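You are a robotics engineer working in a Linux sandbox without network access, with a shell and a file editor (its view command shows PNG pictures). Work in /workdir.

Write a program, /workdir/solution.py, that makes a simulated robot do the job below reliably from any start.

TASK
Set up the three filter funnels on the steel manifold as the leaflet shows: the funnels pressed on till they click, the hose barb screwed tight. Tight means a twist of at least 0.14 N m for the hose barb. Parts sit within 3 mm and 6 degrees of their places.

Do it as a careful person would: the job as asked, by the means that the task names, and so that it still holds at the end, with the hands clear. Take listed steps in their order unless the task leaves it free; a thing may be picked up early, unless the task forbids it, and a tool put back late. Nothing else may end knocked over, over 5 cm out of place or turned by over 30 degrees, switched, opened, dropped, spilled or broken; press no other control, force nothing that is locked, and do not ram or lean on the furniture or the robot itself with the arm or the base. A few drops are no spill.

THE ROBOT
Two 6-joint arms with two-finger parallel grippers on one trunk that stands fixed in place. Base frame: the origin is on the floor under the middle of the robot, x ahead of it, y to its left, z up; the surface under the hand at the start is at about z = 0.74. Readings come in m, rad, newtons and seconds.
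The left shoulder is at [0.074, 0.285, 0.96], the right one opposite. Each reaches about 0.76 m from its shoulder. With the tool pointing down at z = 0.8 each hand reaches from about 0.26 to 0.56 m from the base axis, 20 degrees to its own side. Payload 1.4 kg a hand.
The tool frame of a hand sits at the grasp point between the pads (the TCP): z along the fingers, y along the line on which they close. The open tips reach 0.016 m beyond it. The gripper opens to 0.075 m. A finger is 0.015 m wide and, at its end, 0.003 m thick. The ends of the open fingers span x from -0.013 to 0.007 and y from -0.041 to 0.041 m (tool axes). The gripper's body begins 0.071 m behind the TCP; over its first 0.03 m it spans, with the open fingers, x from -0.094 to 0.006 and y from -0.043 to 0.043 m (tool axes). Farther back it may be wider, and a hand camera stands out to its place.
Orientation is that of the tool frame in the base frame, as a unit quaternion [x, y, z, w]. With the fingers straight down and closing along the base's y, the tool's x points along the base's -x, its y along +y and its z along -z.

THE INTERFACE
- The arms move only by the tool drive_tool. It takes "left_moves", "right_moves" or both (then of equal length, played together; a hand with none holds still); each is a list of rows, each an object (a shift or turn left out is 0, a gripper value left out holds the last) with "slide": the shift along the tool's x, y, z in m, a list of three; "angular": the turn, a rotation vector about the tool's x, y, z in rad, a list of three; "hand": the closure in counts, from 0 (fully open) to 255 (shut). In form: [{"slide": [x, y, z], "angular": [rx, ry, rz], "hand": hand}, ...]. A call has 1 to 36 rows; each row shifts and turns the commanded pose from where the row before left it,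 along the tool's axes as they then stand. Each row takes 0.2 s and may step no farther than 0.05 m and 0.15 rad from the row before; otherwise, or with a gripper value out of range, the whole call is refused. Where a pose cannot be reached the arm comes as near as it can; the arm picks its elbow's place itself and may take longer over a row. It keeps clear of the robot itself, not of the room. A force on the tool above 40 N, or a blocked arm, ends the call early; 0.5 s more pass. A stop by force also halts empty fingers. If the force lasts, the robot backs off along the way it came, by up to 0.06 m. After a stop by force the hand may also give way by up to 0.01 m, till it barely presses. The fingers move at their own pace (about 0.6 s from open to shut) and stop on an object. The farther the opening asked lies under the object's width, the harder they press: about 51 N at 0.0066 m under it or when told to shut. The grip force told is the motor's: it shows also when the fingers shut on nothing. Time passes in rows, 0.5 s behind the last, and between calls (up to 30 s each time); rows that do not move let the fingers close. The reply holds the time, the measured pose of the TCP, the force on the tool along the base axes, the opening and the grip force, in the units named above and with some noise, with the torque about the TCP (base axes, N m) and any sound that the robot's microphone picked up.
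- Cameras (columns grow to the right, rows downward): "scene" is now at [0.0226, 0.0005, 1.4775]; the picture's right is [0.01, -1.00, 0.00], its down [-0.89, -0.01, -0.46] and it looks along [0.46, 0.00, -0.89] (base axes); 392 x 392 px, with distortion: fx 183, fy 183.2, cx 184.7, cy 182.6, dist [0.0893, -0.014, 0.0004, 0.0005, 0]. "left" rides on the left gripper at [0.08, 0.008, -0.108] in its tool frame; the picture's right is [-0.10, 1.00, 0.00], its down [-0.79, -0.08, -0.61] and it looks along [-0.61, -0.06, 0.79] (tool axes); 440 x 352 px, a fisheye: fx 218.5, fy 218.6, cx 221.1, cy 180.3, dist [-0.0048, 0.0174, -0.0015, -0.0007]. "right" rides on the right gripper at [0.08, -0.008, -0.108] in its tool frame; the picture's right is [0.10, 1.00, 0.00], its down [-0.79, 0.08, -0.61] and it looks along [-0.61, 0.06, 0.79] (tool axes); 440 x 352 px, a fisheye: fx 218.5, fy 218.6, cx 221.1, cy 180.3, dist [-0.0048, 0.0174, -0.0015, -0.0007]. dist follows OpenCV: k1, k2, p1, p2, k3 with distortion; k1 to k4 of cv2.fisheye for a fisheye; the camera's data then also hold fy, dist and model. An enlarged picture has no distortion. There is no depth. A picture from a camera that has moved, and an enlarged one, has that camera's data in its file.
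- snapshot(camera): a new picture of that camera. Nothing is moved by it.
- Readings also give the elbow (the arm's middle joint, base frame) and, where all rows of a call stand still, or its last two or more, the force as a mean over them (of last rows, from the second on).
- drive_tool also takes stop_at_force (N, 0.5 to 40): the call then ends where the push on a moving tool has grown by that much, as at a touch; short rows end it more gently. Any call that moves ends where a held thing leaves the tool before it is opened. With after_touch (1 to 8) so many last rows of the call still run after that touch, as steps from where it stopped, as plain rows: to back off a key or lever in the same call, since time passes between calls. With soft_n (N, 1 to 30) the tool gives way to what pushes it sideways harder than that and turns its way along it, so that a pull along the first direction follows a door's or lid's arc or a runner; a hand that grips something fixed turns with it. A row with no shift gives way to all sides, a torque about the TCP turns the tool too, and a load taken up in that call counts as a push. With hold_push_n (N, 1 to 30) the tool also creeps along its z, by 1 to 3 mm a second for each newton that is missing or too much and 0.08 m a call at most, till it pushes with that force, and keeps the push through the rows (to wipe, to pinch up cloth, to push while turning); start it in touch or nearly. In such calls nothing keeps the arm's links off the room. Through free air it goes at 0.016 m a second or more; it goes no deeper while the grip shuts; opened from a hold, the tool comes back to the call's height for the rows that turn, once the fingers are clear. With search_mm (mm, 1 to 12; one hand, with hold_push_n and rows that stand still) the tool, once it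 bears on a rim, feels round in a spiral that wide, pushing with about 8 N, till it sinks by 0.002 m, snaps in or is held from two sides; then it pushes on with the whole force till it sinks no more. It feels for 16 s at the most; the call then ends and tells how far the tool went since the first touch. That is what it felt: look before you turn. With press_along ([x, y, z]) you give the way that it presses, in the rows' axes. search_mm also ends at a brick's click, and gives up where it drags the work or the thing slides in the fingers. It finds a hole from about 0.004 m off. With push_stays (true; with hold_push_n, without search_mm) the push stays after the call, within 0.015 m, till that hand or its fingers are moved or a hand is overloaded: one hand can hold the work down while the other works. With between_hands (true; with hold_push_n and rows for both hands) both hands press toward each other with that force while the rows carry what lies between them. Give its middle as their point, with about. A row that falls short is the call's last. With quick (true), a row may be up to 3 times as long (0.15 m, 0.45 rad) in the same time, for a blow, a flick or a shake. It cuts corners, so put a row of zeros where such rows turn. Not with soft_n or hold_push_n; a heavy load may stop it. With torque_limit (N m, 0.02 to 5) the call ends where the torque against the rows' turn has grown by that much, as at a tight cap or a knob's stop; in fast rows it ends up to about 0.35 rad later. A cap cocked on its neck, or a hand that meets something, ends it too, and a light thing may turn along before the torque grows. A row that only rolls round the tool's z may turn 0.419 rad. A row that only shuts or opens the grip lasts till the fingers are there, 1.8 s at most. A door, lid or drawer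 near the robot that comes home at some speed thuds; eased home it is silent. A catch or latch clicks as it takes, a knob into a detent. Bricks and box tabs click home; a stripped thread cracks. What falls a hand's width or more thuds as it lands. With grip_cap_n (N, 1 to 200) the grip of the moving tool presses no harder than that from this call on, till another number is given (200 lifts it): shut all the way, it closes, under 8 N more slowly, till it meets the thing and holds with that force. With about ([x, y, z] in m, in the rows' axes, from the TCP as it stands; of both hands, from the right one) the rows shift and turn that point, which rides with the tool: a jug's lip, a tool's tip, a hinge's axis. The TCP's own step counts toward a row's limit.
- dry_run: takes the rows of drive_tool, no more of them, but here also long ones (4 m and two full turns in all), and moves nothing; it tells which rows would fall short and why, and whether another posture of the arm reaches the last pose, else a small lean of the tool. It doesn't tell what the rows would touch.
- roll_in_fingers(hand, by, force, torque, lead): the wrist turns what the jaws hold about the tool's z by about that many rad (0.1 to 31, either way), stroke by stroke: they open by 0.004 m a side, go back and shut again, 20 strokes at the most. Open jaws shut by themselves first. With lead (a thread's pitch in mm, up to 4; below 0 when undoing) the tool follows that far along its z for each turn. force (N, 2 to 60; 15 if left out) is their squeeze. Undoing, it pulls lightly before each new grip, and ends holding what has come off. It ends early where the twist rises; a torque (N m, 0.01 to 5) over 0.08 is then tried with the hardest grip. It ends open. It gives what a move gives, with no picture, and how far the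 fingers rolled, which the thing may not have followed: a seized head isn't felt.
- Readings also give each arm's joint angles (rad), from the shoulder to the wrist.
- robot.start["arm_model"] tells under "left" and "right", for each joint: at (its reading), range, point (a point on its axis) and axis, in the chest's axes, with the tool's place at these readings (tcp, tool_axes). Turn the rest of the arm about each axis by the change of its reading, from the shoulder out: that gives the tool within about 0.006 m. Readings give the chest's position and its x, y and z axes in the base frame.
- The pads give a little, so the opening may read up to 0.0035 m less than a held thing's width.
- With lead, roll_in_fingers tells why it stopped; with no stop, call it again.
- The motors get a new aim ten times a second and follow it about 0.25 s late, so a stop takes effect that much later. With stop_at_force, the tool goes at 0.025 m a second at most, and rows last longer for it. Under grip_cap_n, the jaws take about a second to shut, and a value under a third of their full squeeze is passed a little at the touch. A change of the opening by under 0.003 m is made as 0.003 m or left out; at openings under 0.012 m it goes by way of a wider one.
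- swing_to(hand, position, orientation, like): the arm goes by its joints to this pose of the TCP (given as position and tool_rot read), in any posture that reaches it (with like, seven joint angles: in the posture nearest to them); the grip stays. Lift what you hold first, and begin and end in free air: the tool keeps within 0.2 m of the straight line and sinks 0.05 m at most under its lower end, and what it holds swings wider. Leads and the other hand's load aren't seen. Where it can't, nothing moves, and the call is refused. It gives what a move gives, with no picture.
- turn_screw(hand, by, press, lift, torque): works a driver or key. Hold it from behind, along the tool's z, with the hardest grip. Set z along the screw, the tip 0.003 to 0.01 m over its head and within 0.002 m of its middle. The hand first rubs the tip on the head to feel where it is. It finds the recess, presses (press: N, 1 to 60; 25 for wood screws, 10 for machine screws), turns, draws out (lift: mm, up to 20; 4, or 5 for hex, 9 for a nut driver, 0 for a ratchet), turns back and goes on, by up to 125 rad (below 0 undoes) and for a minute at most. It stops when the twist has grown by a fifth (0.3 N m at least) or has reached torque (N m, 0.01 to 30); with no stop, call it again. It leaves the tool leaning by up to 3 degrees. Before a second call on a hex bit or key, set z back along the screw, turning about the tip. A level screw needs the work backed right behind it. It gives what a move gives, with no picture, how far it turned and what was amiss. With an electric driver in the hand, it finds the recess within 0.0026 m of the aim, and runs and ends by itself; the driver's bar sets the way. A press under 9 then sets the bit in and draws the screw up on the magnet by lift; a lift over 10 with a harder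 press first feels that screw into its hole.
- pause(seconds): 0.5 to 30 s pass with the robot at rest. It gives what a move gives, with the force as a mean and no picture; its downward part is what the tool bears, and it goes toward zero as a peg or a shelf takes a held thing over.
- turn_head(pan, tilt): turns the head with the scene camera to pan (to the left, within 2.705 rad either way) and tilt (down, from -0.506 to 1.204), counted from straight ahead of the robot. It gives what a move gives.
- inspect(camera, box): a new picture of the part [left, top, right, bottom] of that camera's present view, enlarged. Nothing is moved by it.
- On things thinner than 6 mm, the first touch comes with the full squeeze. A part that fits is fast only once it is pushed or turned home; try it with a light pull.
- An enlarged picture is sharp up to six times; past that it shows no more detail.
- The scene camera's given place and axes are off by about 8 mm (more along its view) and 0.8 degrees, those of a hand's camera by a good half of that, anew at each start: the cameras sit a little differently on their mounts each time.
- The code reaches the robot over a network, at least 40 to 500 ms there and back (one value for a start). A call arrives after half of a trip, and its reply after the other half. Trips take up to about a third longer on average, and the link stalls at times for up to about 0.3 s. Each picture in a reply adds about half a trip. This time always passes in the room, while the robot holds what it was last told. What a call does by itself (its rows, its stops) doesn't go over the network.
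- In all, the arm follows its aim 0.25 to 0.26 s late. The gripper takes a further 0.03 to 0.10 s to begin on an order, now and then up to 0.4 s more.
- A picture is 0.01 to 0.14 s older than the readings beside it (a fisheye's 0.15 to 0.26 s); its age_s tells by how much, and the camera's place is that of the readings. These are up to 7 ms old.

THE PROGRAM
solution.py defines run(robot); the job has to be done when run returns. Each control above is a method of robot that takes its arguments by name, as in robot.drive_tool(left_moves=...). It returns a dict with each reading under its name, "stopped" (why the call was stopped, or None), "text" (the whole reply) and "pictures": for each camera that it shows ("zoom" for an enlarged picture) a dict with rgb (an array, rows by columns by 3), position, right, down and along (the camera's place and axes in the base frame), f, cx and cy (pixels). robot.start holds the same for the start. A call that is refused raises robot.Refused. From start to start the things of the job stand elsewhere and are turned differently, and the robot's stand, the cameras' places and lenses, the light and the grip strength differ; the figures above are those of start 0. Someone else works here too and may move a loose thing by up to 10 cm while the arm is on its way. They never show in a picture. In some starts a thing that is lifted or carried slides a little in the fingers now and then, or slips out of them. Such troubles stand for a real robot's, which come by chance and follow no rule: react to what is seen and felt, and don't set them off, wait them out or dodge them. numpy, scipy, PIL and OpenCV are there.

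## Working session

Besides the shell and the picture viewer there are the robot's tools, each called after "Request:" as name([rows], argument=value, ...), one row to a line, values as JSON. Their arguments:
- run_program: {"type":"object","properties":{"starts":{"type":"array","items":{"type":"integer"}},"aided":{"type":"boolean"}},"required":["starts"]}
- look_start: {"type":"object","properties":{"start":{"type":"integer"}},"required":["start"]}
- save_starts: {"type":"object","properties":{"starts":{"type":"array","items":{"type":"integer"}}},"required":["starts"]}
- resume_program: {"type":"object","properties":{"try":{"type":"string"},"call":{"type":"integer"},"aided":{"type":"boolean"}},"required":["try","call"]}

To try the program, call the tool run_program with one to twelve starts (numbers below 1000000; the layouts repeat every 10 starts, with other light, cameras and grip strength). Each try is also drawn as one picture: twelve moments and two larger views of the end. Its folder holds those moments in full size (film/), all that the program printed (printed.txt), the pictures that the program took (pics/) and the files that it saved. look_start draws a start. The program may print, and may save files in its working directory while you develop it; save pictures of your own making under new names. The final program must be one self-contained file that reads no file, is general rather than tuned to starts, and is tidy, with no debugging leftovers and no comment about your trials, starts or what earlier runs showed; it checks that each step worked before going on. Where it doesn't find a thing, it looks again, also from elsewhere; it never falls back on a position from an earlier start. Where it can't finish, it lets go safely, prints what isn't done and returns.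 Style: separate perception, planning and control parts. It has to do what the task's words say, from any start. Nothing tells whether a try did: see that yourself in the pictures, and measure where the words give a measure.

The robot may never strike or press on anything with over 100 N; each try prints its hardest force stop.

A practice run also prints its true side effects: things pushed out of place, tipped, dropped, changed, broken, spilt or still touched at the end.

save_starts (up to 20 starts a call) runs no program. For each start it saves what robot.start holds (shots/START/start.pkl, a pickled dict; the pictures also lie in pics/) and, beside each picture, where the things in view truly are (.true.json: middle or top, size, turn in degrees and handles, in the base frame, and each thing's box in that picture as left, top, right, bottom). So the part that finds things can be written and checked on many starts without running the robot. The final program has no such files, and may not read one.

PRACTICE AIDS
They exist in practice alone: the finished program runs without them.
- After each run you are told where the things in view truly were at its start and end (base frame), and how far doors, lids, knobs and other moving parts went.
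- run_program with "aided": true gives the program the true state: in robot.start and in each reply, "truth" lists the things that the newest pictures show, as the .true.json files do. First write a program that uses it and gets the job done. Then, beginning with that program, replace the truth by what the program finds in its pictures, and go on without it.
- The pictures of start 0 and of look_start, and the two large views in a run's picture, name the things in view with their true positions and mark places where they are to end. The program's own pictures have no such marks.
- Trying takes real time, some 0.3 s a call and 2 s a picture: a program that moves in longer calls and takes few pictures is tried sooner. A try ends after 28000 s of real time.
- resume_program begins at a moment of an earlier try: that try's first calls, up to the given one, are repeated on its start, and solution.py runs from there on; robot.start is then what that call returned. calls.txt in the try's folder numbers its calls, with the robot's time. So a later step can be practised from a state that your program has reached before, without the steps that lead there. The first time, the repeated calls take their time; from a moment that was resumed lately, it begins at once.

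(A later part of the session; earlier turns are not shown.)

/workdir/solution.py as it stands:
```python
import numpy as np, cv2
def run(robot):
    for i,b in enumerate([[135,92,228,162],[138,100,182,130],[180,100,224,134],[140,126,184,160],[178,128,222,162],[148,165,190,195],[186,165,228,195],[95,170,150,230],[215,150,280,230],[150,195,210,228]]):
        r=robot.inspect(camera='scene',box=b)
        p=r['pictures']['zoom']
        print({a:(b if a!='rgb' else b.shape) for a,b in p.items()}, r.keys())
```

Request:
run_program(starts=[4])

```text
start 4: the program ran to its end; ended at 2 s after 10 calls; force stops 0; side effects: none; picture: runs/003_start4/film.png
truly, at the start (base frame, m): filter base middle [0.579, -0.238, 0.769], turned -3.0 degrees; filter support middle [0.287, 0.09, 0.757], turned -77.0 degrees; funnel lid middle [0.492, 0.225, 0.76], turned -90.0 degrees; filter base middle [0.399, -0.263, 0.769], turned -90.0 degrees; filter support middle [0.271, 0.024, 0.757], turned 82.0 degrees; funnel lid middle [0.348, 0.372, 0.758], turned -2.0 degrees; filter base middle [0.27, -0.228, 0.769], turned -110.0 degrees; filter support middle [0.386, -0.181, 0.757], turned -101.0 degrees; funnel lid middle [0.267, 0.282, 0.76], turned 30.0 degrees; filter funnel middle [0.503, -0.441, 0.768], turned -153.0 degrees; filter funnel middle [0.409, -0.369, 0.776], turned -121.0 degrees; filter funnel middle [0.268, -0.334, 0.775], turned -80.0 degrees; hose barb middle [0.432, 0.37, 0.753], turned 19.0 degrees; steel manifold middle [0.477, -0.02, 0.778], turned -90.0 degrees; blue work board middle [0.427, -0.02, 0.75], turned -90.0 degrees
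truly, at the end (base frame, m): filter base middle [0.579, -0.238, 0.769], turned -3.0 degrees; filter support middle [0.287, 0.09, 0.757], turned -77.0 degrees; funnel lid middle [0.492, 0.225, 0.76], turned -90.0 degrees; filter base middle [0.399, -0.263, 0.769], turned -90.0 degrees; filter support middle [0.271, 0.024, 0.757], turned 82.0 degrees; funnel lid middle [0.348, 0.372, 0.758], turned -2.0 degrees; filter base middle [0.27, -0.228, 0.769], turned -110.0 degrees; filter support middle [0.386, -0.181, 0.757], turned -101.0 degrees; funnel lid middle [0.267, 0.282, 0.76], turned 30.0 degrees; filter funnel middle [0.503, -0.441, 0.768], turned -153.0 degrees; filter funnel middle [0.409, -0.369, 0.776], turned -121.0 degrees; filter funnel middle [0.268, -0.334, 0.775], turned -80.0 degrees; hose barb middle [0.432, 0.37, 0.753], turned 19.0 degrees; steel manifold middle [0.477, -0.02, 0.778], turned -90.0 degrees; blue work board middle [0.427, -0.02, 0.75], turned -90.0 degrees
6800e-02, 3.0000e-04, 1.4815e+00]), 'right': array([ 0.0043, -1.    ,  0.    ]), 'down': array([-0.8594, -0.0037, -0.5113]), 'along': array([ 0.5113,  0.0022, -0.8594]), 'f': 1397.7, 'cx': 398.2, 'cy': 547.6, 'age_s': 0.12, 'rgb': (392, 392, 3)} dict_keys(['stopped', 'text', '8.98 times; it has an f, cx and cy of its own', 'pictures'])
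{'position': array([2.6800e-02, 3.0000e-04, 1.4815e+00]), 'right': array([ 0.0043, -1.    ,  0.    ]), 'down': array([-0.8594, -0.0037, -0.5113]), 'along': array([ 0.5113,  0.0022, -0.8594]), 'f': 1392.7, 'cx': 60.0, 'cy': 528.9, 'age_s': 0.123, 'rgb': (392, 392, 3)} dict_keys(['stopped', 'text', '8.95 times; it has an f, cx and cy of its own', 'pictures'])
{'position': array([2.6800e-02, 3.0000e-04, 1.4815e+00]), 'right': array([ 0.0043, -1.    ,  0.    ]), 'down': array([-0.8594, -0.0037, -0.5113]), 'along': array([ 0.5113,  0.0022, -0.8594]), 'f': 1457.7, 'cx': 342.2, 'cy': 220.4, 'age_s': 0.116, 'rgb': (392, 392, 3)} dict_keys(['stopped', 'text', '9.37 times; it has an f, cx and cy of its own', 'pictures'])
{'position': array([2.6800e-02, 3.0000e-04, 1.4815e+00]), 'right': array([ 0.0043, -1.    ,  0.    ]), 'down': array([-0.8594, -0.0037, -0.5113]), 'along': array([ 0.5113,  0.0022, -0.8594]), 'f': 1463.2, 'cx': -12.5, 'cy': 220.2, 'age_s': 0.109, 'rgb': (392, 392, 3)} dict_keys(['stopped', 'text', '9.40 times; it has an f, cx and cy of its own', 'pictures'])
{'position': array([2.6800e-02, 3.0000e-04, 1.4815e+00]), 'right': array([ 0.0043, -1.    ,  0.    ]), 'down': array([-0.8594, -0.0037, -0.5113]), 'along': array([ 0.5113,  0.0022, -0.8594]), 'f': 1029.4, 'cx': 598.3, 'cy': 82.6, 'age_s': 0.125, 'rgb': (392, 392, 3)} dict_keys(['stopped', 'text', '6.62 times; it has an f, cx and cy of its own', 'pictures'])
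{'position': array([2.6800e-02, 3.0000e-04, 1.4815e+00]), 'right': array([ 0.0043, -1.    ,  0.    ]), 'down': array([-0.8594, -0.0037, -0.5113]), 'along': array([ 0.5113,  0.0022, -0.8594]), 'f': 771.3, 'cx': -107.5, 'cy': 160.1, 'age_s': 0.138, 'rgb': (392, 392, 3)} dict_keys(['stopped', 'text', '4.96 times; it has an f, cx and cy of its own', 'pictures'])
{'position': array([2.6800e-02, 3.0000e-04, 1.4815e+00]), 'right': array([ 0.0043, -1.    ,  0.    ]), 'down': array([-0.8594, -0.0037, -0.5113]), 'along': array([ 0.5113,  0.0022, -0.8594]), 'f': 1021.4, 'cx': 226.4, 'cy': 7.9, 'age_s': 0.121, 'rgb': (392, 392, 3)} dict_keys(['stopped', 'text', '6.56 times; it has an f, cx and cy of its own', 'pictures'])
```

```bash
cd /workdir; ls runs/003_start4 runs/003_start4/*; cat > mont.py <<'E'
import sys, cv2, numpy as np
def mont(files, out, cols=3, scale=1.0, label=True):
    ims=[cv2.imread(f) if isinstance(f,str) else f for f in files]
    ims=[cv2.resize(i,None,fx=scale,fy=scale,interpolation=cv2.INTER_CUBIC if scale>=1 else cv2.INTER_AREA) for i in ims]
    h=max(i.shape[0] for i in ims); w=max(i.shape[1] for i in ims)
    rows=(len(ims)+cols-1)//cols
    M=np.zeros((rows*h,cols*w,3),np.uint8)
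    for k,i in enumerate(ims):
        M[k//cols*h:k//cols*h+i.shape[0],k%cols*w:k%cols*w+i.shape[1]]=i
        if label and isinstance(files[k],str):
            cv2.putText(M,files[k].split('/')[-1][:-4],(k%cols*w+3,k//cols*h+12),0,0.4,(0,0,255),1)
    cv2.imwrite(out,M)
if __name__=='__main__':
    mont(sys.argv[4:],sys.argv[1],int(sys.argv[2]),float(sys.argv[3]))
E
python3 mont.py tmp/a.png 2 1.9 $(ls runs/003_start4/pics/*zoom.png | sed -n 2,5p);python3 mont.py tmp/b.png 3 1.3 $(ls runs/003_start4/pics/*zoom.png | sed -n '1p;6,10p')
```

```text
runs/003_start4/calls.txt
runs/003_start4/film.png
runs/003_start4/printed.txt
runs/003_start4/solution.py

runs/003_start4:
calls.txt
film
film.png
pics
printed.txt
solution.py

runs/003_start4/film:
00_0s.png
01_0s.png
02_0s.png
03_0s.png
04_0s.png
05_0s.png
06_2s.png
07_2s.png
08_2s.png
09_2s.png
10_2s.png
11_2s.png

runs/003_start4/pics:
000_left.json
000_left.png
000_right.json
000_right.png
000_scene.json
000_scene.png
001_zoom.json
001_zoom.png
002_zoom.json
002_zoom.png
003_zoom.json
003_zoom.png
004_zoom.json
004_zoom.png
005_zoom.json
005_zoom.png
006_zoom.json
006_zoom.png
007_zoom.json
007_zoom.png
008_zoom.json
008_zoom.png
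009_zoom.json
009_zoom.png
010_zoom.json
010_zoom.png
```

View /workdir/tmp/a.png

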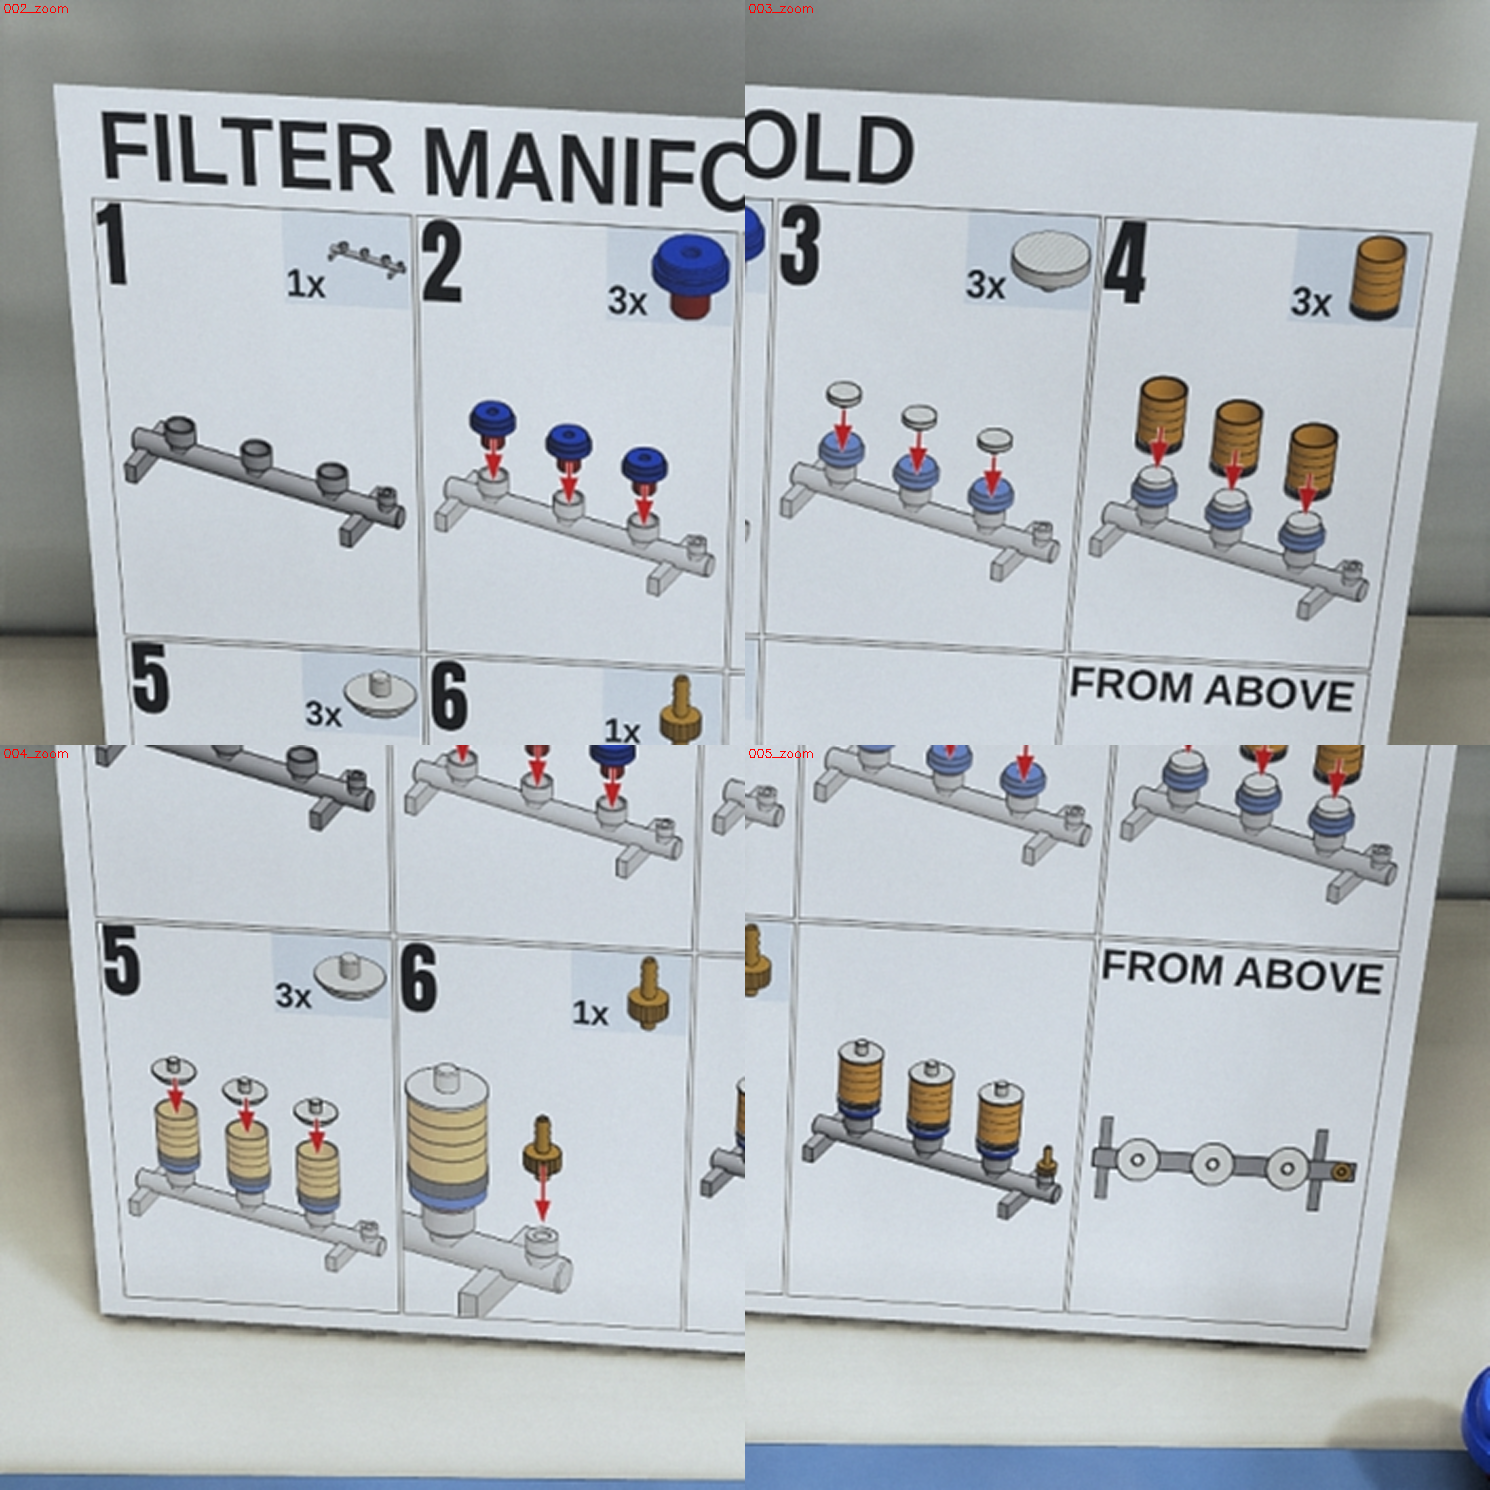

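View /workdir/tmp/b.png

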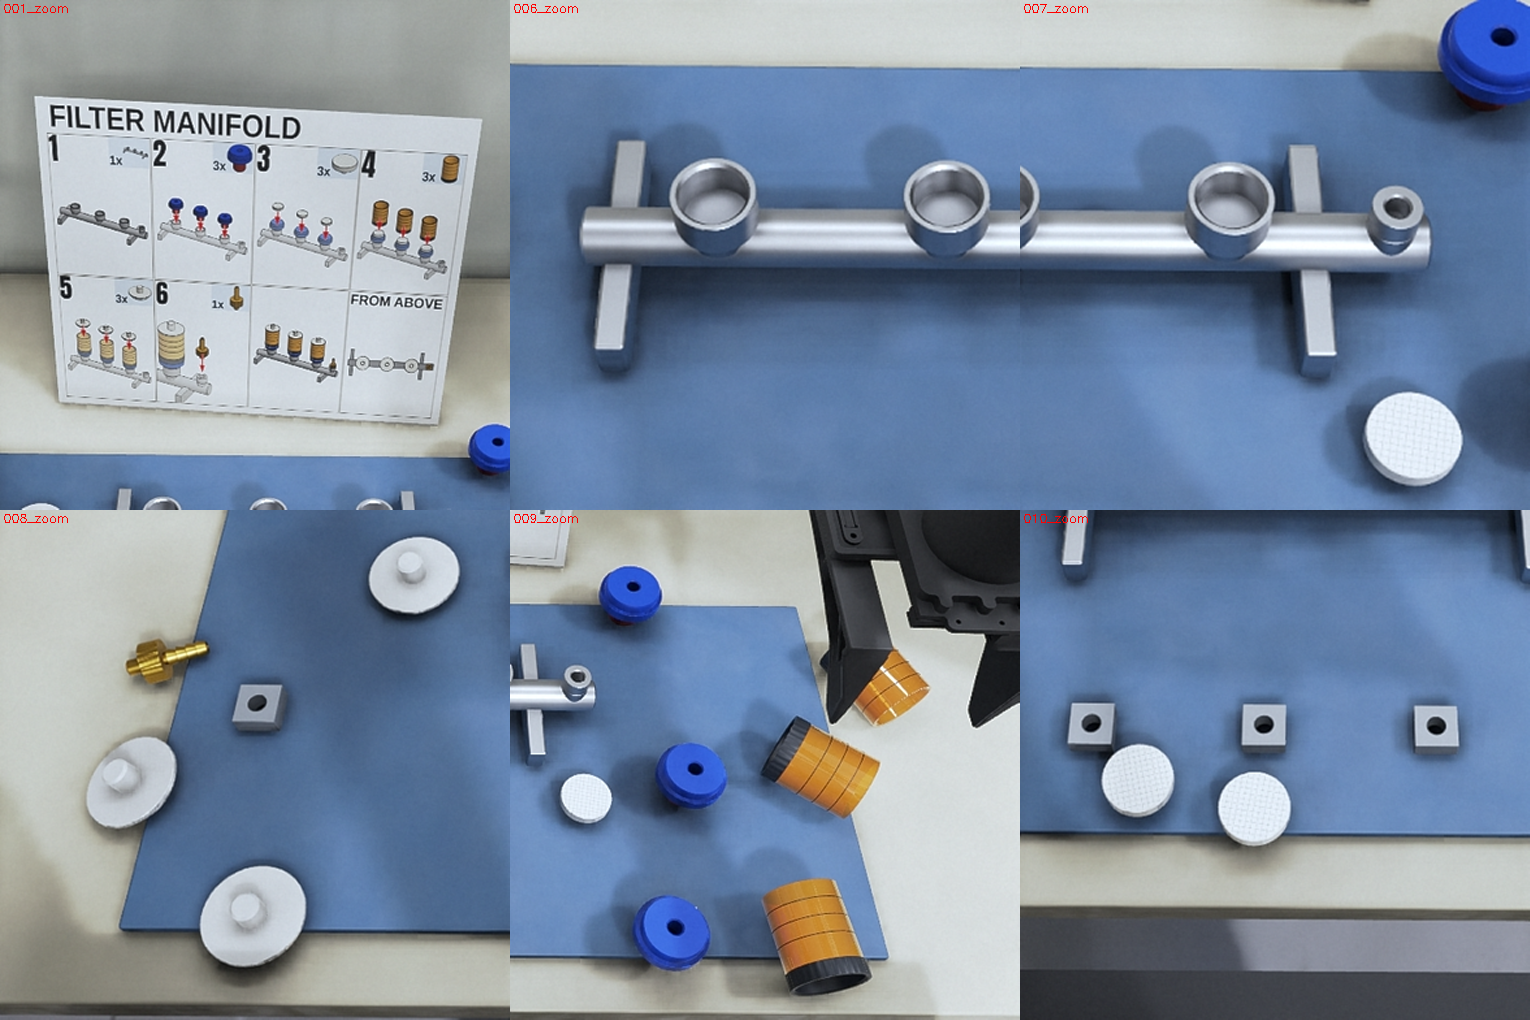

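View /workdir/runs/003_start4/film.png

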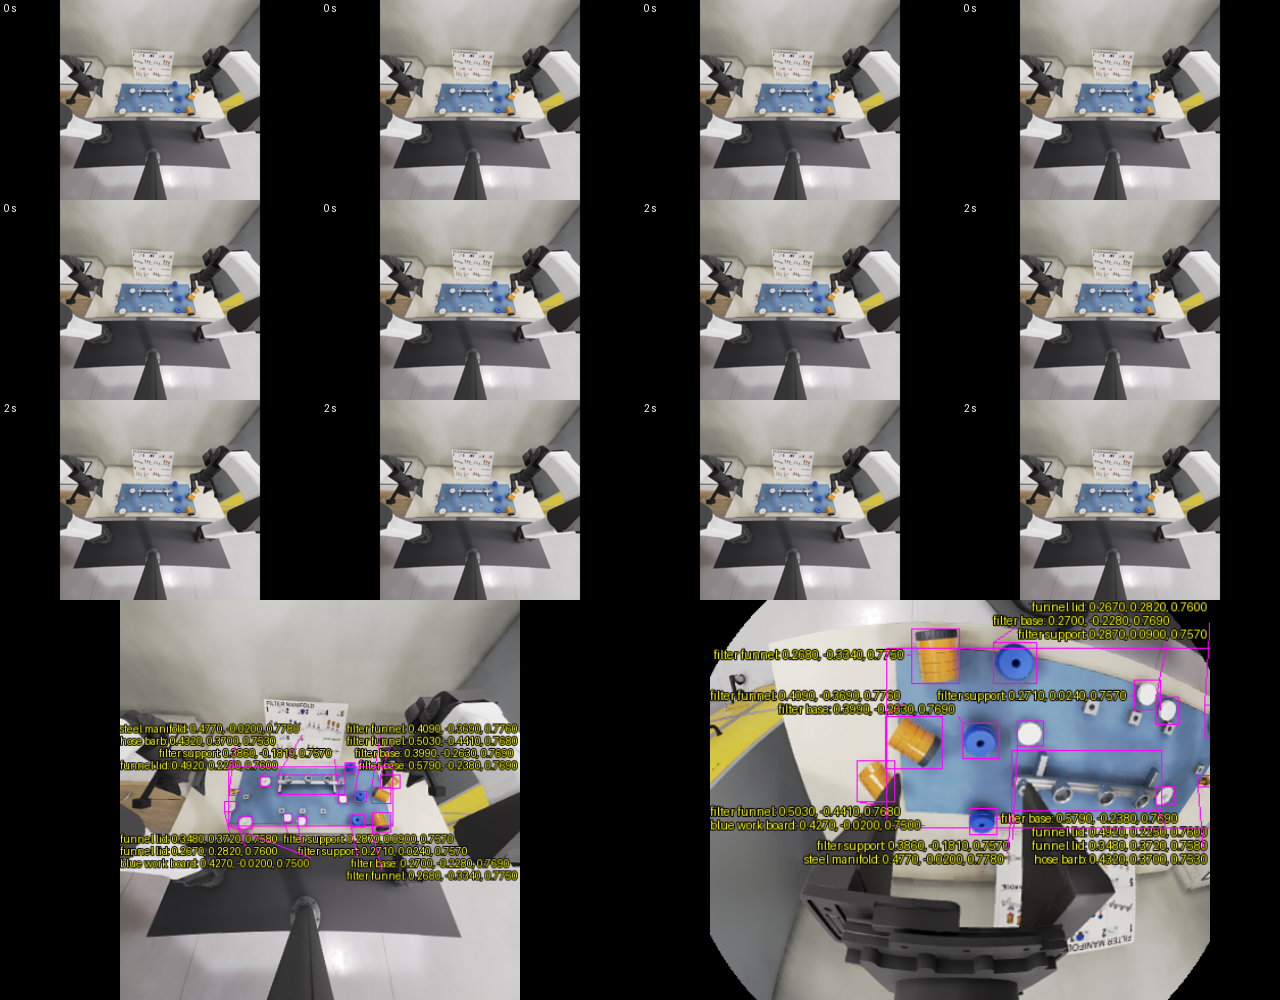

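```bash
cd /workdir; mkdir -p dev; cat > dev/kin.py <<'E'
import time, pickle
import numpy as np, cv2
from scipy.spatial.transform import Rotation as Rot

def unit(v):
    v = np.asarray(v, float)
    return v / np.linalg.norm(v)

def rot(v):
    return cv2.Rodrigues(np.asarray(v, float))[0]

def rotvec(R):
    return Rot.from_matrix(R).as_rotvec()

class Chain:
    J = [0, 1, 3, 4, 5, 6]
    def __init__(self, model, chest):
        self.q0 = np.array(model['at'])[self.J]
        self.lim = np.array(model['range'])[self.J]
        self.pts = np.array(model['point'])[self.J] + chest
        self.axes = np.array([unit(model['axis'][j]) for j in self.J])
        self.tcp = np.array(model['tcp']) + chest
        self.R0 = Rot.from_matrix(np.array(model['tool_axes']).T).as_matrix()
    def fk(self, q, full=False):
        R, t = np.eye(3), np.zeros(3)
        P, A = np.empty((6, 3)), np.empty((6, 3))
        for j in range(6):
            P[j], A[j] = R @ self.pts[j] + t, R @ self.axes[j]
            R = R @ rot(self.axes[j] * (q[j] - self.q0[j]))
            t = P[j] - R @ self.pts[j]
        p = R @ self.tcp + t
        return (p, R @ self.R0, P, A) if full else (p, R @ self.R0)
    def ik(self, p, R, q, n=40):
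        q = np.array(q, float)
        for _ in range(n):
            pc, Rc, P, A = self.fk(q, True)
            e = np.r_[p - pc, 0.2 * rotvec(R @ Rc.T)]
            if np.abs(e).max() < 1e-5: break
            Jm = np.vstack([np.cross(A, pc - P).T, 0.2 * A.T])
            d = np.linalg.solve(Jm.T @ Jm + 1e-5 * np.eye(6), Jm.T @ e)
            q = np.clip(q + d * min(1, 0.5 / np.abs(d).max()), self.lim[:, 0], self.lim[:, 1])
        return q, np.linalg.norm(e)

DOWN = np.diag([-1., 1., -1.])
def tool(yaw=0, pitch=0, roll=0):
    """degrees; pitch>0: fingers point away from the camera side"""
    return rot([0, 0, np.radians(yaw)]) @ rot([0, -np.radians(pitch), 0]) @ rot([np.radians(roll), 0, 0]) @ DOWN

LOG = []
class H:
    def __init__(self, robot, side):
        self.robot, self.side = robot, side
        self.r = robot.start
        if 'arm_model' in robot.start:
            self.chain = Chain(robot.start['arm_model'][side], np.array([0, 0, 0.96]))
        self.cp, self.cR = self.p, self.R
    p = property(lambda s: np.array(s.r[s.side + '_position']))
    R = property(lambda s: Rot.from_quat(s.r[s.side + '_tool_rot']).as_matrix())
    q = property(lambda s: np.array(s.r[s.side + '_joint angles'])[Chain.J])
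    def call(self, rows, tag='', **kw):
        t = time.time()
        self.r = self.robot.drive_tool(**{self.side + '_moves': rows}, **kw)
        self.note(tag, time.time() - t)
        return self.r
    def note(self, tag, dt=0):
        s = self.side
        LOG.append(dict({k: v for k, v in self.r.items() if k != 'pictures'}, tag=tag, side=s, cp=self.cp, cR=self.cR))
        print(tag, s[0], 't%.1f' % self.r['time'], 'dt%.1f' % dt, self.p, 'err', np.round((self.p - self.cp) * 1000, 1), np.round(np.degrees(rotvec(self.R @ self.cR.T)), 1),
              'F', self.r[s + '_ft_force'], 'w', self.r[s + '_width'], self.r['stopped'] or '')
    def rows(self, p, R, step=0.04, turn=0.14):
        w = rotvec(self.cR.T @ R)
        n = max(1, int(np.ceil(max(np.linalg.norm(p - self.cp) / step, np.linalg.norm(w) / turn))))
        return [dict(slide=((self.cR @ rot(w * i / n)).T @ (p - self.cp) / n).tolist(), angular=(w / n).tolist()) for i in range(n)]
    def go(self, p, R=None, tag='', hand=None, step=0.04, still=0, **kw):
        p = np.array(p, float); R = self.cR if R is None else R
        rows = self.rows(p, R, step) + [{} for _ in range(still)]
        if hand is not None: rows[0]['hand'] = hand
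        self.cp, self.cR = p, R
        while len(rows) > 36:
            self.call(rows[:36], tag, **kw); rows = rows[36:]
        return self.call(rows, tag, **kw)
def dump():
    pickle.dump(LOG, open('log.pkl', 'wb'))
E
cat > dev/e1.py <<'E'
def run(robot):
    R = H(robot, 'right')
    r = R.call([{}], 'still')
    print(r['text']); print(type(r['pictures']), list(r['pictures']))
    R.call([{}], 'still')
    R.go([0.35, -0.15, 0.92], tool(), 'a')
    R.call([{}], 'still')
    R.call([{}]*5, 'still')
    for d in ([.002,0,0],[.002,0,0],[.002,0,0],[.002,0,0],[-.002,0,0],[-.002,0,0],[-.002,0,0],[-.002,0,0],[0,.002,0],[0,.002,0],[0,.002,0],[0,-.002,0],[0,-.002,0],[0,-.002,0],[0,-.002,0],[0,0,.003],[0,0,.003],[0,0,.003],[0,0,.003],[0,0,-.003],[0,0,-.003],[0,0,-.003],[0,0,-.003]):
        R.go(R.cp + d, None, str(d))
    R.go([0.5, -0.15, 0.92], tool(), 'b')
    R.go([0.4, -0.15, 0.92], tool(30, 40), 'c')
    t=time.time(); r = robot.snapshot(camera='right'); print(time.time()-t, r['text'], r.keys())
    t=time.time(); r = robot.inspect(camera='right', box=[120,100,320,260]); print(time.time()-t, r['text'], {a:(b if a!='rgb' else b.shape) for a,b in r['pictures']['zoom'].items()})
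    print(robot.dry_run(right_moves=[dict(slide=[0,0,0.6])])['text'])
    print(robot.pause(seconds=0.5)['text'])
    import os; print(os.getcwd(), os.listdir('.'))
    dump()
E
cat dev/kin.py dev/e1.py > solution.py
```

```text
(no output)
```

Request:
run_program(starts=[4])

```text
start 4: the program ran to its end; ended at 30 s after 34 calls; force stops 0; side effects: none; picture: runs/004_start4/film.png
truly, at the start (base frame, m): filter base middle [0.579, -0.238, 0.769], turned -3.0 degrees; filter support middle [0.287, 0.09, 0.757], turned -77.0 degrees; funnel lid middle [0.492, 0.225, 0.76], turned -90.0 degrees; filter base middle [0.399, -0.263, 0.769], turned -90.0 degrees; filter support middle [0.271, 0.024, 0.757], turned 82.0 degrees; funnel lid middle [0.348, 0.372, 0.758], turned -2.0 degrees; filter base middle [0.27, -0.228, 0.769], turned -110.0 degrees; filter support middle [0.386, -0.181, 0.757], turned -101.0 degrees; funnel lid middle [0.267, 0.282, 0.76], turned 30.0 degrees; filter funnel middle [0.503, -0.441, 0.768], turned -153.0 degrees; filter funnel middle [0.409, -0.369, 0.776], turned -121.0 degrees; filter funnel middle [0.268, -0.334, 0.775], turned -80.0 degrees; hose barb middle [0.432, 0.37, 0.753], turned 19.0 degrees; steel manifold middle [0.477, -0.02, 0.778], turned -90.0 degrees; blue work board middle [0.427, -0.02, 0.75], turned -90.0 degrees
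truly, at the end (base frame, m): filter base middle [0.579, -0.238, 0.769], turned -3.0 degrees; filter support middle [0.287, 0.09, 0.757], turned -77.0 degrees; funnel lid middle [0.492, 0.225, 0.76], turned -90.0 degrees; filter base middle [0.399, -0.263, 0.769], turned -90.0 degrees; filter support middle [0.271, 0.024, 0.757], turned 82.0 degrees; funnel lid middle [0.348, 0.372, 0.758], turned -2.0 degrees; filter base middle [0.27, -0.228, 0.769], turned -110.0 degrees; filter support middle [0.386, -0.181, 0.757], turned -101.0 degrees; funnel lid middle [0.267, 0.282, 0.76], turned 30.0 degrees; filter funnel middle [0.503, -0.441, 0.768], turned -153.0 degrees; filter funnel middle [0.409, -0.369, 0.776], turned -121.0 degrees; filter funnel middle [0.268, -0.334, 0.775], turned -80.0 degrees; hose barb middle [0.432, 0.37, 0.753], turned 19.0 degrees; steel manifold middle [0.477, -0.02, 0.778], turned -90.0 degrees; blue work board middle [0.427, -0.02, 0.75], turned -90.0 degrees; filter manifold leaflet middle [0.748, 0.012, 0.873], turned -94.0 degrees
2] w 0.0751 
[0, 0, 0.003] r t19.7 dt0.4 [ 0.3485 -0.1508  0.9225] err [-1.5  1.2 -3.5] [0.3 0.5 0.1] F [-0.2, 0.7, 0.3] w 0.0751 
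[0, 0, 0.003] r t20.6 dt0.4 [ 0.3484 -0.1507  0.9257] err [-1.6  1.3 -3.3] [0.3 0.6 0.2] F [-0.3, -0.5, -0.1] w 0.0751 
[0, 0, 0.003] r t21.4 dt0.4 [ 0.3483 -0.1505  0.929 ] err [-1.7  1.5 -3. ] [0.3 0.5 0.2] F [1.5, -0.5, -0.2] w 0.0751 
[0, 0, -0.003] r t22.2 dt0.4 [ 0.349  -0.1503  0.9287] err [-1.   1.7 -0.3] [0.3 0.3 0.2] F [1.0, -0.3, 0.6] w 0.0751 
[0, 0, -0.003] r t23.0 dt0.6 [ 0.3495 -0.1501  0.9274] err [-0.5  1.9  1.4] [0.5 0.1 0.2] F [-0.1, -0.1, 0.1] w 0.0751 
[0, 0, -0.003] r t23.8 dt0.4 [ 0.3501 -0.151   0.9252] err [0.1 1.  2.2] [0.3 0.  0.1] F [-0.6, 0.3, 1.1] w 0.0751 
[0, 0, -0.003] r t24.6 dt0.4 [ 0.3498 -0.1509  0.9221] err [-0.2  1.1  2.1] [0.5 0.  0.1] F [0.2, -0.7, 0.5] w 0.0751 
b r t26.0 dt0.7 [ 0.4798 -0.1484  0.9231] err [-20.2   1.6   3.1] [ 0.6 -0.9  0. ] F [0.2, 0.4, -0.6] w 0.0751 
c r t28.1 dt0.9 [ 0.3815 -0.1524  0.9184] err [-18.5  -2.4  -1.6] [ 0.1 -0.1 -0.4] F [0.8, -0.4, 0.5] w 0.0751 
0.8681378364562988 taken dict_keys(['stopped', 'text', 'taken', 'pictures'])
0.4747314453125 1.94 times; it has an f, cx and cy of its own {'position': array([ 0.2719, -0.2246,  0.9509]), 'right': array([-0.5556,  0.8289, -0.0647]), 'down': array([0.1394, 0.1695, 0.9756]), 'along': array([ 0.8197,  0.5331, -0.2097]), 'f': 424.6, 'cx': 222.7, 'cy': 220.4, 'age_s': 0.219, 'rgb': (440, 440, 3)}
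right hand would fall short: row 1 (row 1: the arm is stretched; short by 0.167 m and 0.0 rad; no clear posture reaches the last pose from here)
time: 29.6
left_position: [0.3011, 0.3961, 0.9823]
left_tool_rot: [-0.002, 1.0, 0.004, 0.0]
left_ft_force: [-1.4, 0.4, 0.0]
left_mean force: [0.01, -0.33, -0.27]
left_moment: [-0.02, -0.01, 0.03]
left_width: 0.0751
left_gripper_force: 0.1
left_joint angles: [-0.321, 0.106, 0.0, 1.705, 1.328, 1.58, -0.318]
left_elbow: [0.1059, 0.3149, 1.2229]
right_position: [0.3814, -0.1525, 0.9183]
right_tool_rot: [-0.24, 0.908, 0.088, 0.332]
right_ft_force: [1.0, -0.2, 0.9]
right_mean force: [0.62, 0.18, 0.27]
right_moment: [0.0, -0.01, -0.01]
right_width: 0.0751
right_gripper_force: 0.1
right_joint angles: [0.408, -0.084, 0.0, 2.269, 0.257, 1.501, -0.084]
right_elbow: [0.058, -0.3009, 1.223]
chest position: [-0.0, 0.0002, 0.96]
chest axes: [[1.0, 0.0, 0.0], [0.0, 1.0, 0.0], [0.0, 0.0, 1.0]]
head pan, tilt: [0.003, 1.033]
/workdir/runs/004_start4 ['.link', 'solution.py', 'printed.txt', 'pics']
```

```bash
cd /workdir; d=$(ls -d runs/* | tail -1); cat $d/printed.txt; ls $d $d/pics | head -40; head -5 $d/calls.txt
```

```text
still r t0.8 dt0.4 [ 0.3124 -0.2978  1.0301] err [0.1 0.  0. ] [ 0.  -0.   0.1] F [0.4, 0.3, 0.0] w 0.0751 
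time: 0.8
left_position: [0.3011, 0.3962, 0.9823]
left_tool_rot: [-0.002, 1.0, 0.004, 0.0]
left_ft_force: [0.9, -0.4, -0.5]
left_mean force: [0.13, -0.12, 0.33]
left_moment: [0.01, 0.0, -0.01]
left_width: 0.0751
left_gripper_force: 0.0
left_joint angles: [-0.321, 0.106, 0.0, 1.705, 1.328, 1.58, -0.318]
left_elbow: [0.1059, 0.3149, 1.2229]
right_position: [0.3124, -0.2978, 1.0301]
right_tool_rot: [-0.002, 1.0, 0.003, -0.001]
right_ft_force: [0.4, 0.3, 0.0]
right_mean force: [-0.17, -0.15, -0.16]
right_moment: [0.04, 0.02, 0.02]
right_width: 0.0751
right_gripper_force: 0.1
right_joint angles: [0.005, 0.112, 0.0, 1.508, 1.524, 1.566, 0.002]
right_elbow: [0.109, -0.3002, 1.222]
right joints allow a turn about the tool's z of: [2.094, -2.094]
chest position: [-0.0, 0.0002, 0.96]
chest axes: [[1.0, 0.0, 0.0], [0.0, 1.0, 0.0], [0.0, 0.0, 1.0]]
head pan, tilt: [0.003, 1.033]
<class 'dict'> []
still r t1.6 dt0.4 [ 0.3124 -0.2978  1.0301] err [0.1 0.  0. ] [ 0.  -0.   0.1] F [-0.8, -0.3, 0.2] w 0.0751 
a r t3.2 dt0.8 [ 0.3483 -0.1493  0.9217] err [-1.7  0.7  1.7] [0.3 0.3 0.3] F [-2.1, -0.9, -1.1] w 0.0751 
still r t4.0 dt0.4 [ 0.348  -0.1491  0.9217] err [-2.   0.9  1.7] [0.3 0.3 0.3] F [-0.4, -1.3, 0.1] w 0.0751 
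still r t5.6 dt0.7 [ 0.348  -0.1491  0.9217] err [-2.   0.9  1.7] [0.3 0.3 0.3] F [-0.1, 0.1, -0.3] w 0.0751 
[0.002, 0, 0] r t6.4 dt0.6 [ 0.3504 -0.1488  0.9214] err [-1.6  1.2  1.4] [0.5 0.3 0.2] F [-0.9, -1.1, 0.2] w 0.0751 
[0.002, 0, 0] r t7.2 dt0.4 [ 0.3522 -0.1482  0.9211] err [-1.8  1.8  1.1] [0.5 0.3 0.2] F [-0.5, -0.6, 0.8] w 0.0751 
[0.002, 0, 0] r t8.0 dt0.4 [ 0.3531 -0.1485  0.9206] err [-2.9  1.5  0.6] [0.5 0.3 0.1] F [-0.5, -0.4, -0.8] w 0.0751 
[0.002, 0, 0] r t8.9 dt0.4 [ 0.356  -0.1481  0.9202] err [-2.   1.9  0.2] [0.5 0.2 0.1] F [-0.9, -0.5, -0.1] w 0.0751 
[-0.002, 0, 0] r t9.7 dt0.4 [ 0.3559 -0.1481  0.9202] err [-0.1  1.9  0.2] [0.5 0.2 0.1] F [-0.2, 0.1, -1.0] w 0.0751 
[-0.002, 0, 0] r t10.5 dt0.4 [ 0.3541 -0.1486  0.9194] err [ 0.1  1.4 -0.6] [0.5 0.3 0.2] F [1.2, 0.2, 0.6] w 0.0751 
[-0.002, 0, 0] r t11.3 dt0.4 [ 0.3517 -0.1489  0.9196] err [-0.3  1.1 -0.4] [0.3 0.5 0.3] F [0.8, 0.4, 0.7] w 0.0751 
[-0.002, 0, 0] r t12.2 dt0.8 [ 0.3501 -0.149   0.9189] err [ 0.1  1.  -1.1] [0.3 0.5 0.3] F [1.9, 1.1, 0.3] w 0.0751 
[0, 0.002, 0] r t13.0 dt0.4 [ 0.3495 -0.1483  0.9187] err [-0.5 -0.3 -1.3] [0.3 0.6 0.2] F [-0.6, 0.1, -1.2] w 0.0751 
[0, 0.002, 0] r t13.8 dt0.4 [ 0.3493 -0.1459  0.9192] err [-0.7  0.1 -0.8] [0.3 0.5 0.3] F [0.9, 0.0, 0.1] w 0.0751 
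[0, 0.002, 0] r t14.8 dt0.5 [ 0.3489 -0.1448  0.9193] err [-1.1 -0.8 -0.7] [0.3 0.5 0.3] F [-0.3, 0.1, -0.3] w 0.0751 
[0, -0.002, 0] r t15.6 dt0.4 [ 0.3491 -0.1452  0.9193] err [-0.9  0.8 -0.7] [0.3 0.5 0.3] F [0.1, -0.2, -0.2] w 0.0751 
[0, -0.002, 0] r t16.4 dt0.4 [ 0.3497 -0.1464  0.9193] err [-0.3  1.6 -0.7] [0.3 0.5 0.2] F [-0.1, 0.4, -0.1] w 0.0751 
[0, -0.002, 0] r t17.3 dt0.6 [ 0.349  -0.1484  0.9193] err [-1.   1.6 -0.7] [0.3 0.5 0.2] F [0.1, 0.0, 0.3] w 0.0751 
[0, -0.002, 0] r t18.1 dt0.4 [ 0.3492 -0.1506  0.9181] err [-0.8  1.4 -1.9] [0.3 0.5 0.1] F [0.7, -0.4, 0.3] w 0.0751 
[0, 0, 0.003] r t18.9 dt0.4 [ 0.3487 -0.1506  0.919 ] err [-1.3  1.4 -4. ] [0.2 0.7 0.1] F [0.4, -0.8, 0.2] w 0.0751 
[0, 0, 0.003] r t19.7 dt0.4 [ 0.3485 -0.1508  0.9225] err [-1.5  1.2 -3.5] [0.3 0.5 0.1] F [-0.2, 0.7, 0.3] w 0.0751 
[0, 0, 0.003] r t20.6 dt0.4 [ 0.3484 -0.1507  0.9257] err [-1.6  1.3 -3.3] [0.3 0.6 0.2] F [-0.3, -0.5, -0.1] w 0.0751 
[0, 0, 0.003] r t21.4 dt0.4 [ 0.3483 -0.1505  0.929 ] err [-1.7  1.5 -3. ] [0.3 0.5 0.2] F [1.5, -0.5, -0.2] w 0.0751 
[0, 0, -0.003] r t22.2 dt0.4 [ 0.349  -0.1503  0.9287] err [-1.   1.7 -0.3] [0.3 0.3 0.2] F [1.0, -0.3, 0.6] w 0.0751 
[0, 0, -0.003] r t23.0 dt0.6 [ 0.3495 -0.1501  0.9274] err [-0.5  1.9  1.4] [0.5 0.1 0.2] F [-0.1, -0.1, 0.1] w 0.0751 
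[0, 0, -0.003] r t23.8 dt0.4 [ 0.3501 -0.151   0.9252] err [0.1 1.  2.2] [0.3 0.  0.1] F [-0.6, 0.3, 1.1] w 0.0751 
[0, 0, -0.003] r t24.6 dt0.4 [ 0.3498 -0.1509  0.9221] err [-0.2  1.1  2.1] [0.5 0.  0.1] F [0.2, -0.7, 0.5] w 0.0751 
b r t26.0 dt0.7 [ 0.4798 -0.1484  0.9231] err [-20.2   1.6   3.1] [ 0.6 -0.9  0. ] F [0.2, 0.4, -0.6] w 0.0751 
c r t28.1 dt0.9 [ 0.3815 -0.1524  0.9184] err [-18.5  -2.4  -1.6] [ 0.1 -0.1 -0.4] F [0.8, -0.4, 0.5] w 0.0751 
0.8681378364562988 taken dict_keys(['stopped', 'text', 'taken', 'pictures'])
0.4747314453125 1.94 times; it has an f, cx and cy of its own {'position': array([ 0.2719, -0.2246,  0.9509]), 'right': array([-0.5556,  0.8289, -0.0647]), 'down': array([0.1394, 0.1695, 0.9756]), 'along': array([ 0.8197,  0.5331, -0.2097]), 'f': 424.6, 'cx': 222.7, 'cy': 220.4, 'age_s': 0.219, 'rgb': (440, 440, 3)}
right hand would fall short: row 1 (row 1: the arm is stretched; short by 0.167 m and 0.0 rad; no clear posture reaches the last pose from here)
time: 29.6
left_position: [0.3011, 0.3961, 0.9823]
left_tool_rot: [-0.002, 1.0, 0.004, 0.0]
left_ft_force: [-1.4, 0.4, 0.0]
left_mean force: [0.01, -0.33, -0.27]
left_moment: [-0.02, -0.01, 0.03]
left_width: 0.0751
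left_gripper_force: 0.1
left_joint angles: [-0.321, 0.106, 0.0, 1.705, 1.328, 1.58, -0.318]
left_elbow: [0.1059, 0.3149, 1.2229]
right_position: [0.3814, -0.1525, 0.9183]
right_tool_rot: [-0.24, 0.908, 0.088, 0.332]
right_ft_force: [1.0, -0.2, 0.9]
right_mean force: [0.62, 0.18, 0.27]
right_moment: [0.0, -0.01, -0.01]
right_width: 0.0751
right_gripper_force: 0.1
right_joint angles: [0.408, -0.084, 0.0, 2.269, 0.257, 1.501, -0.084]
right_elbow: [0.058, -0.3009, 1.223]
chest position: [-0.0, 0.0002, 0.96]
chest axes: [[1.0, 0.0, 0.0], [0.0, 1.0, 0.0], [0.0, 0.0, 1.0]]
head pan, tilt: [0.003, 1.033]
/workdir/runs/004_start4 ['.link', 'solution.py', 'printed.txt', 'pics']
runs/004_start4:
calls.txt
film
film.png
log.pkl
pics
printed.txt
solution.py

runs/004_start4/pics:
000_left.json
000_left.png
000_right.json
000_right.png
000_scene.json
000_scene.png
036_right.json
036_right.png
037_zoom.json
037_zoom.png
1 0.8 s drive_tool
2 1.6 s drive_tool
3 3.2 s drive_tool
4 4.0 s drive_tool
5 5.6 s drive_tool
```

```bash
cd /workdir; cat >> dev/kin.py <<'E'

def cam_R(p):
    return Rot.from_matrix(np.array([p['right'], p['down'], p['along']]).T).as_matrix()
def proj_cam(p, X):
    x, y = X[..., 0] / X[..., 2], X[..., 1] / X[..., 2]
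    m = p.get('model')
    if m == 'fisheye':
        r = np.hypot(X[..., 0], X[..., 1]) + 1e-12; t = np.arctan2(r, X[..., 2]); k = p['dist']
        s = t * (1 + k[0]*t**2 + k[1]*t**4 + k[2]*t**6 + k[3]*t**8) / r
        x, y = X[..., 0] * s, X[..., 1] * s
    elif m == 'radial':
        k = p['dist']; r2 = x*x + y*y; s = 1 + k[0]*r2 + k[1]*r2**2 + k[4]*r2**3
        x, y = x*s + 2*k[2]*x*y + k[3]*(r2 + 2*x*x), y*s + k[2]*(r2 + 2*y*y) + 2*k[3]*x*y
    return np.stack([p['f'] * x + p['cx'], p.get('fy', p['f']) * y + p['cy']], -1)
def proj(p, X):
    return proj_cam(p, (np.asarray(X) - p['position']) @ cam_R(p))
PICS = []
def shoot(h, cam=None, at=None, size=0.1, tag=''):
    robot = h.robot; cam = cam or h.side
    if at is None:
        r = robot.snapshot(camera=cam); pic = r['pictures'][cam]
    else:
        p0 = dict(robot.start['pictures'][cam])
        X = np.asarray(at, float)
        if cam != 'scene':
            R0 = Rot.from_quat(robot.start[cam + '_tool_rot']).as_matrix()
            X = R0 @ (h.R.T @ (X - h.p)) + robot.start[cam + '_position']
        u = proj(p0, X); w = size / 2 * p0['f'] / np.linalg.norm(X - p0['position'])
        Hh, W = p0['rgb'].shape[:2]
        r = robot.inspect(camera=cam, box=[max(0, int(u[0]-w)), max(0, int(u[1]-w)), min(W, int(u[0]+w)), min(Hh, int(u[1]+w))]); pic = r['pictures']['zoom']
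    PICS.append(dict(pic, cam=cam, tag=tag, truth=r.get('truth'), r={k: v for k, v in h.r.items() if k != 'pictures'}))
    return r
def dump():
    pickle.dump(dict(log=LOG, pics=PICS), open('log.pkl', 'wb'))
E
cat > dev/e2.py <<'E'
def run(robot):
    R, L = H(robot, 'right'), H(robot, 'left')
    LOG.append(dict(robot.start))
    for x in (0.3,0.5):
        for y in (-0.36,-0.18,0,0.18,0.36): shoot(R,'scene',[x,y,0.75],0.26,'scene')
    R.go([0.33, -0.25, 0.85], tool(0, 50), 'a')
    R.go([0.36, -0.27, 0.835], tool(0, 50), 'a'); shoot(R); shoot(R, None, [0.399,-0.263,0.769], 0.11, 'base'); shoot(R, None, [0.579,-0.238,0.769], 0.13, 'base')
    shoot(R, None, [0.386,-0.181,0.757], 0.1, 'support'); shoot(R, None, [0.409,-0.369,0.776], 0.15, 'funnel');shoot(R, None, [0.477,-0.16,0.79], 0.15, 'port')
    R.go([0.38, -0.08, 0.85], tool(0, 50), 'a');R.go([0.40, -0.08, 0.81], tool(0, 50), 'a'); shoot(R); shoot(R, None, [0.477,-0.17,0.79], 0.1, 'port'); shoot(R, None, [0.477,-0.11,0.79], 0.1, 'cup')
    R.go([0.37, -0.05, 0.83], tool(90, 45), 'a');shoot(R); shoot(R, None, [0.287,0.09,0.757], 0.12, 'support')
    R.go([0.3, -0.2, 0.95], tool(0, 0), 'a')
    L.go([0.38, 0.27, 0.87], tool(0, 50), 'a')
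    L.go([0.43, 0.225, 0.82], tool(0, 50), 'a'); shoot(L); shoot(L, None, [0.492,0.225,0.76], 0.11, 'lid'); shoot(L, None, [0.432,0.37,0.753], 0.1, 'barb')
    L.go([0.42, 0.36, 0.84], tool(0, 0), 'a'); shoot(L); shoot(L, None, [0.432,0.37,0.753], 0.1, 'barb')
    L.go([0.33, 0.3, 0.95], tool(0, 0), 'a')
    L.go([0.3, 0.0, 1.0], tool(-90, 50), 'a'); shoot(L); shoot(L, None, [0.3,-0.2,1.02], 0.3, 'grip')
    R.go([0.3, -0.2, 0.95], tool(-90, 0), 'a'); L.r=R.r; shoot(L); shoot(L, None, [0.3,-0.2,1.02], 0.3, 'grip'); shoot(R)
    R.call([dict(hand=128)]); L.r=R.r; shoot(L, None, [0.3,-0.2,1.0], 0.2, 'grip'); shoot(R)
    R.call([dict(hand=255)]); L.r=R.r; shoot(L, None, [0.3,-0.2,1.0], 0.2, 'grip'); shoot(R)
    dump()
E
cat dev/kin.py dev/e2.py > solution.py
```

```text
(no output)
```

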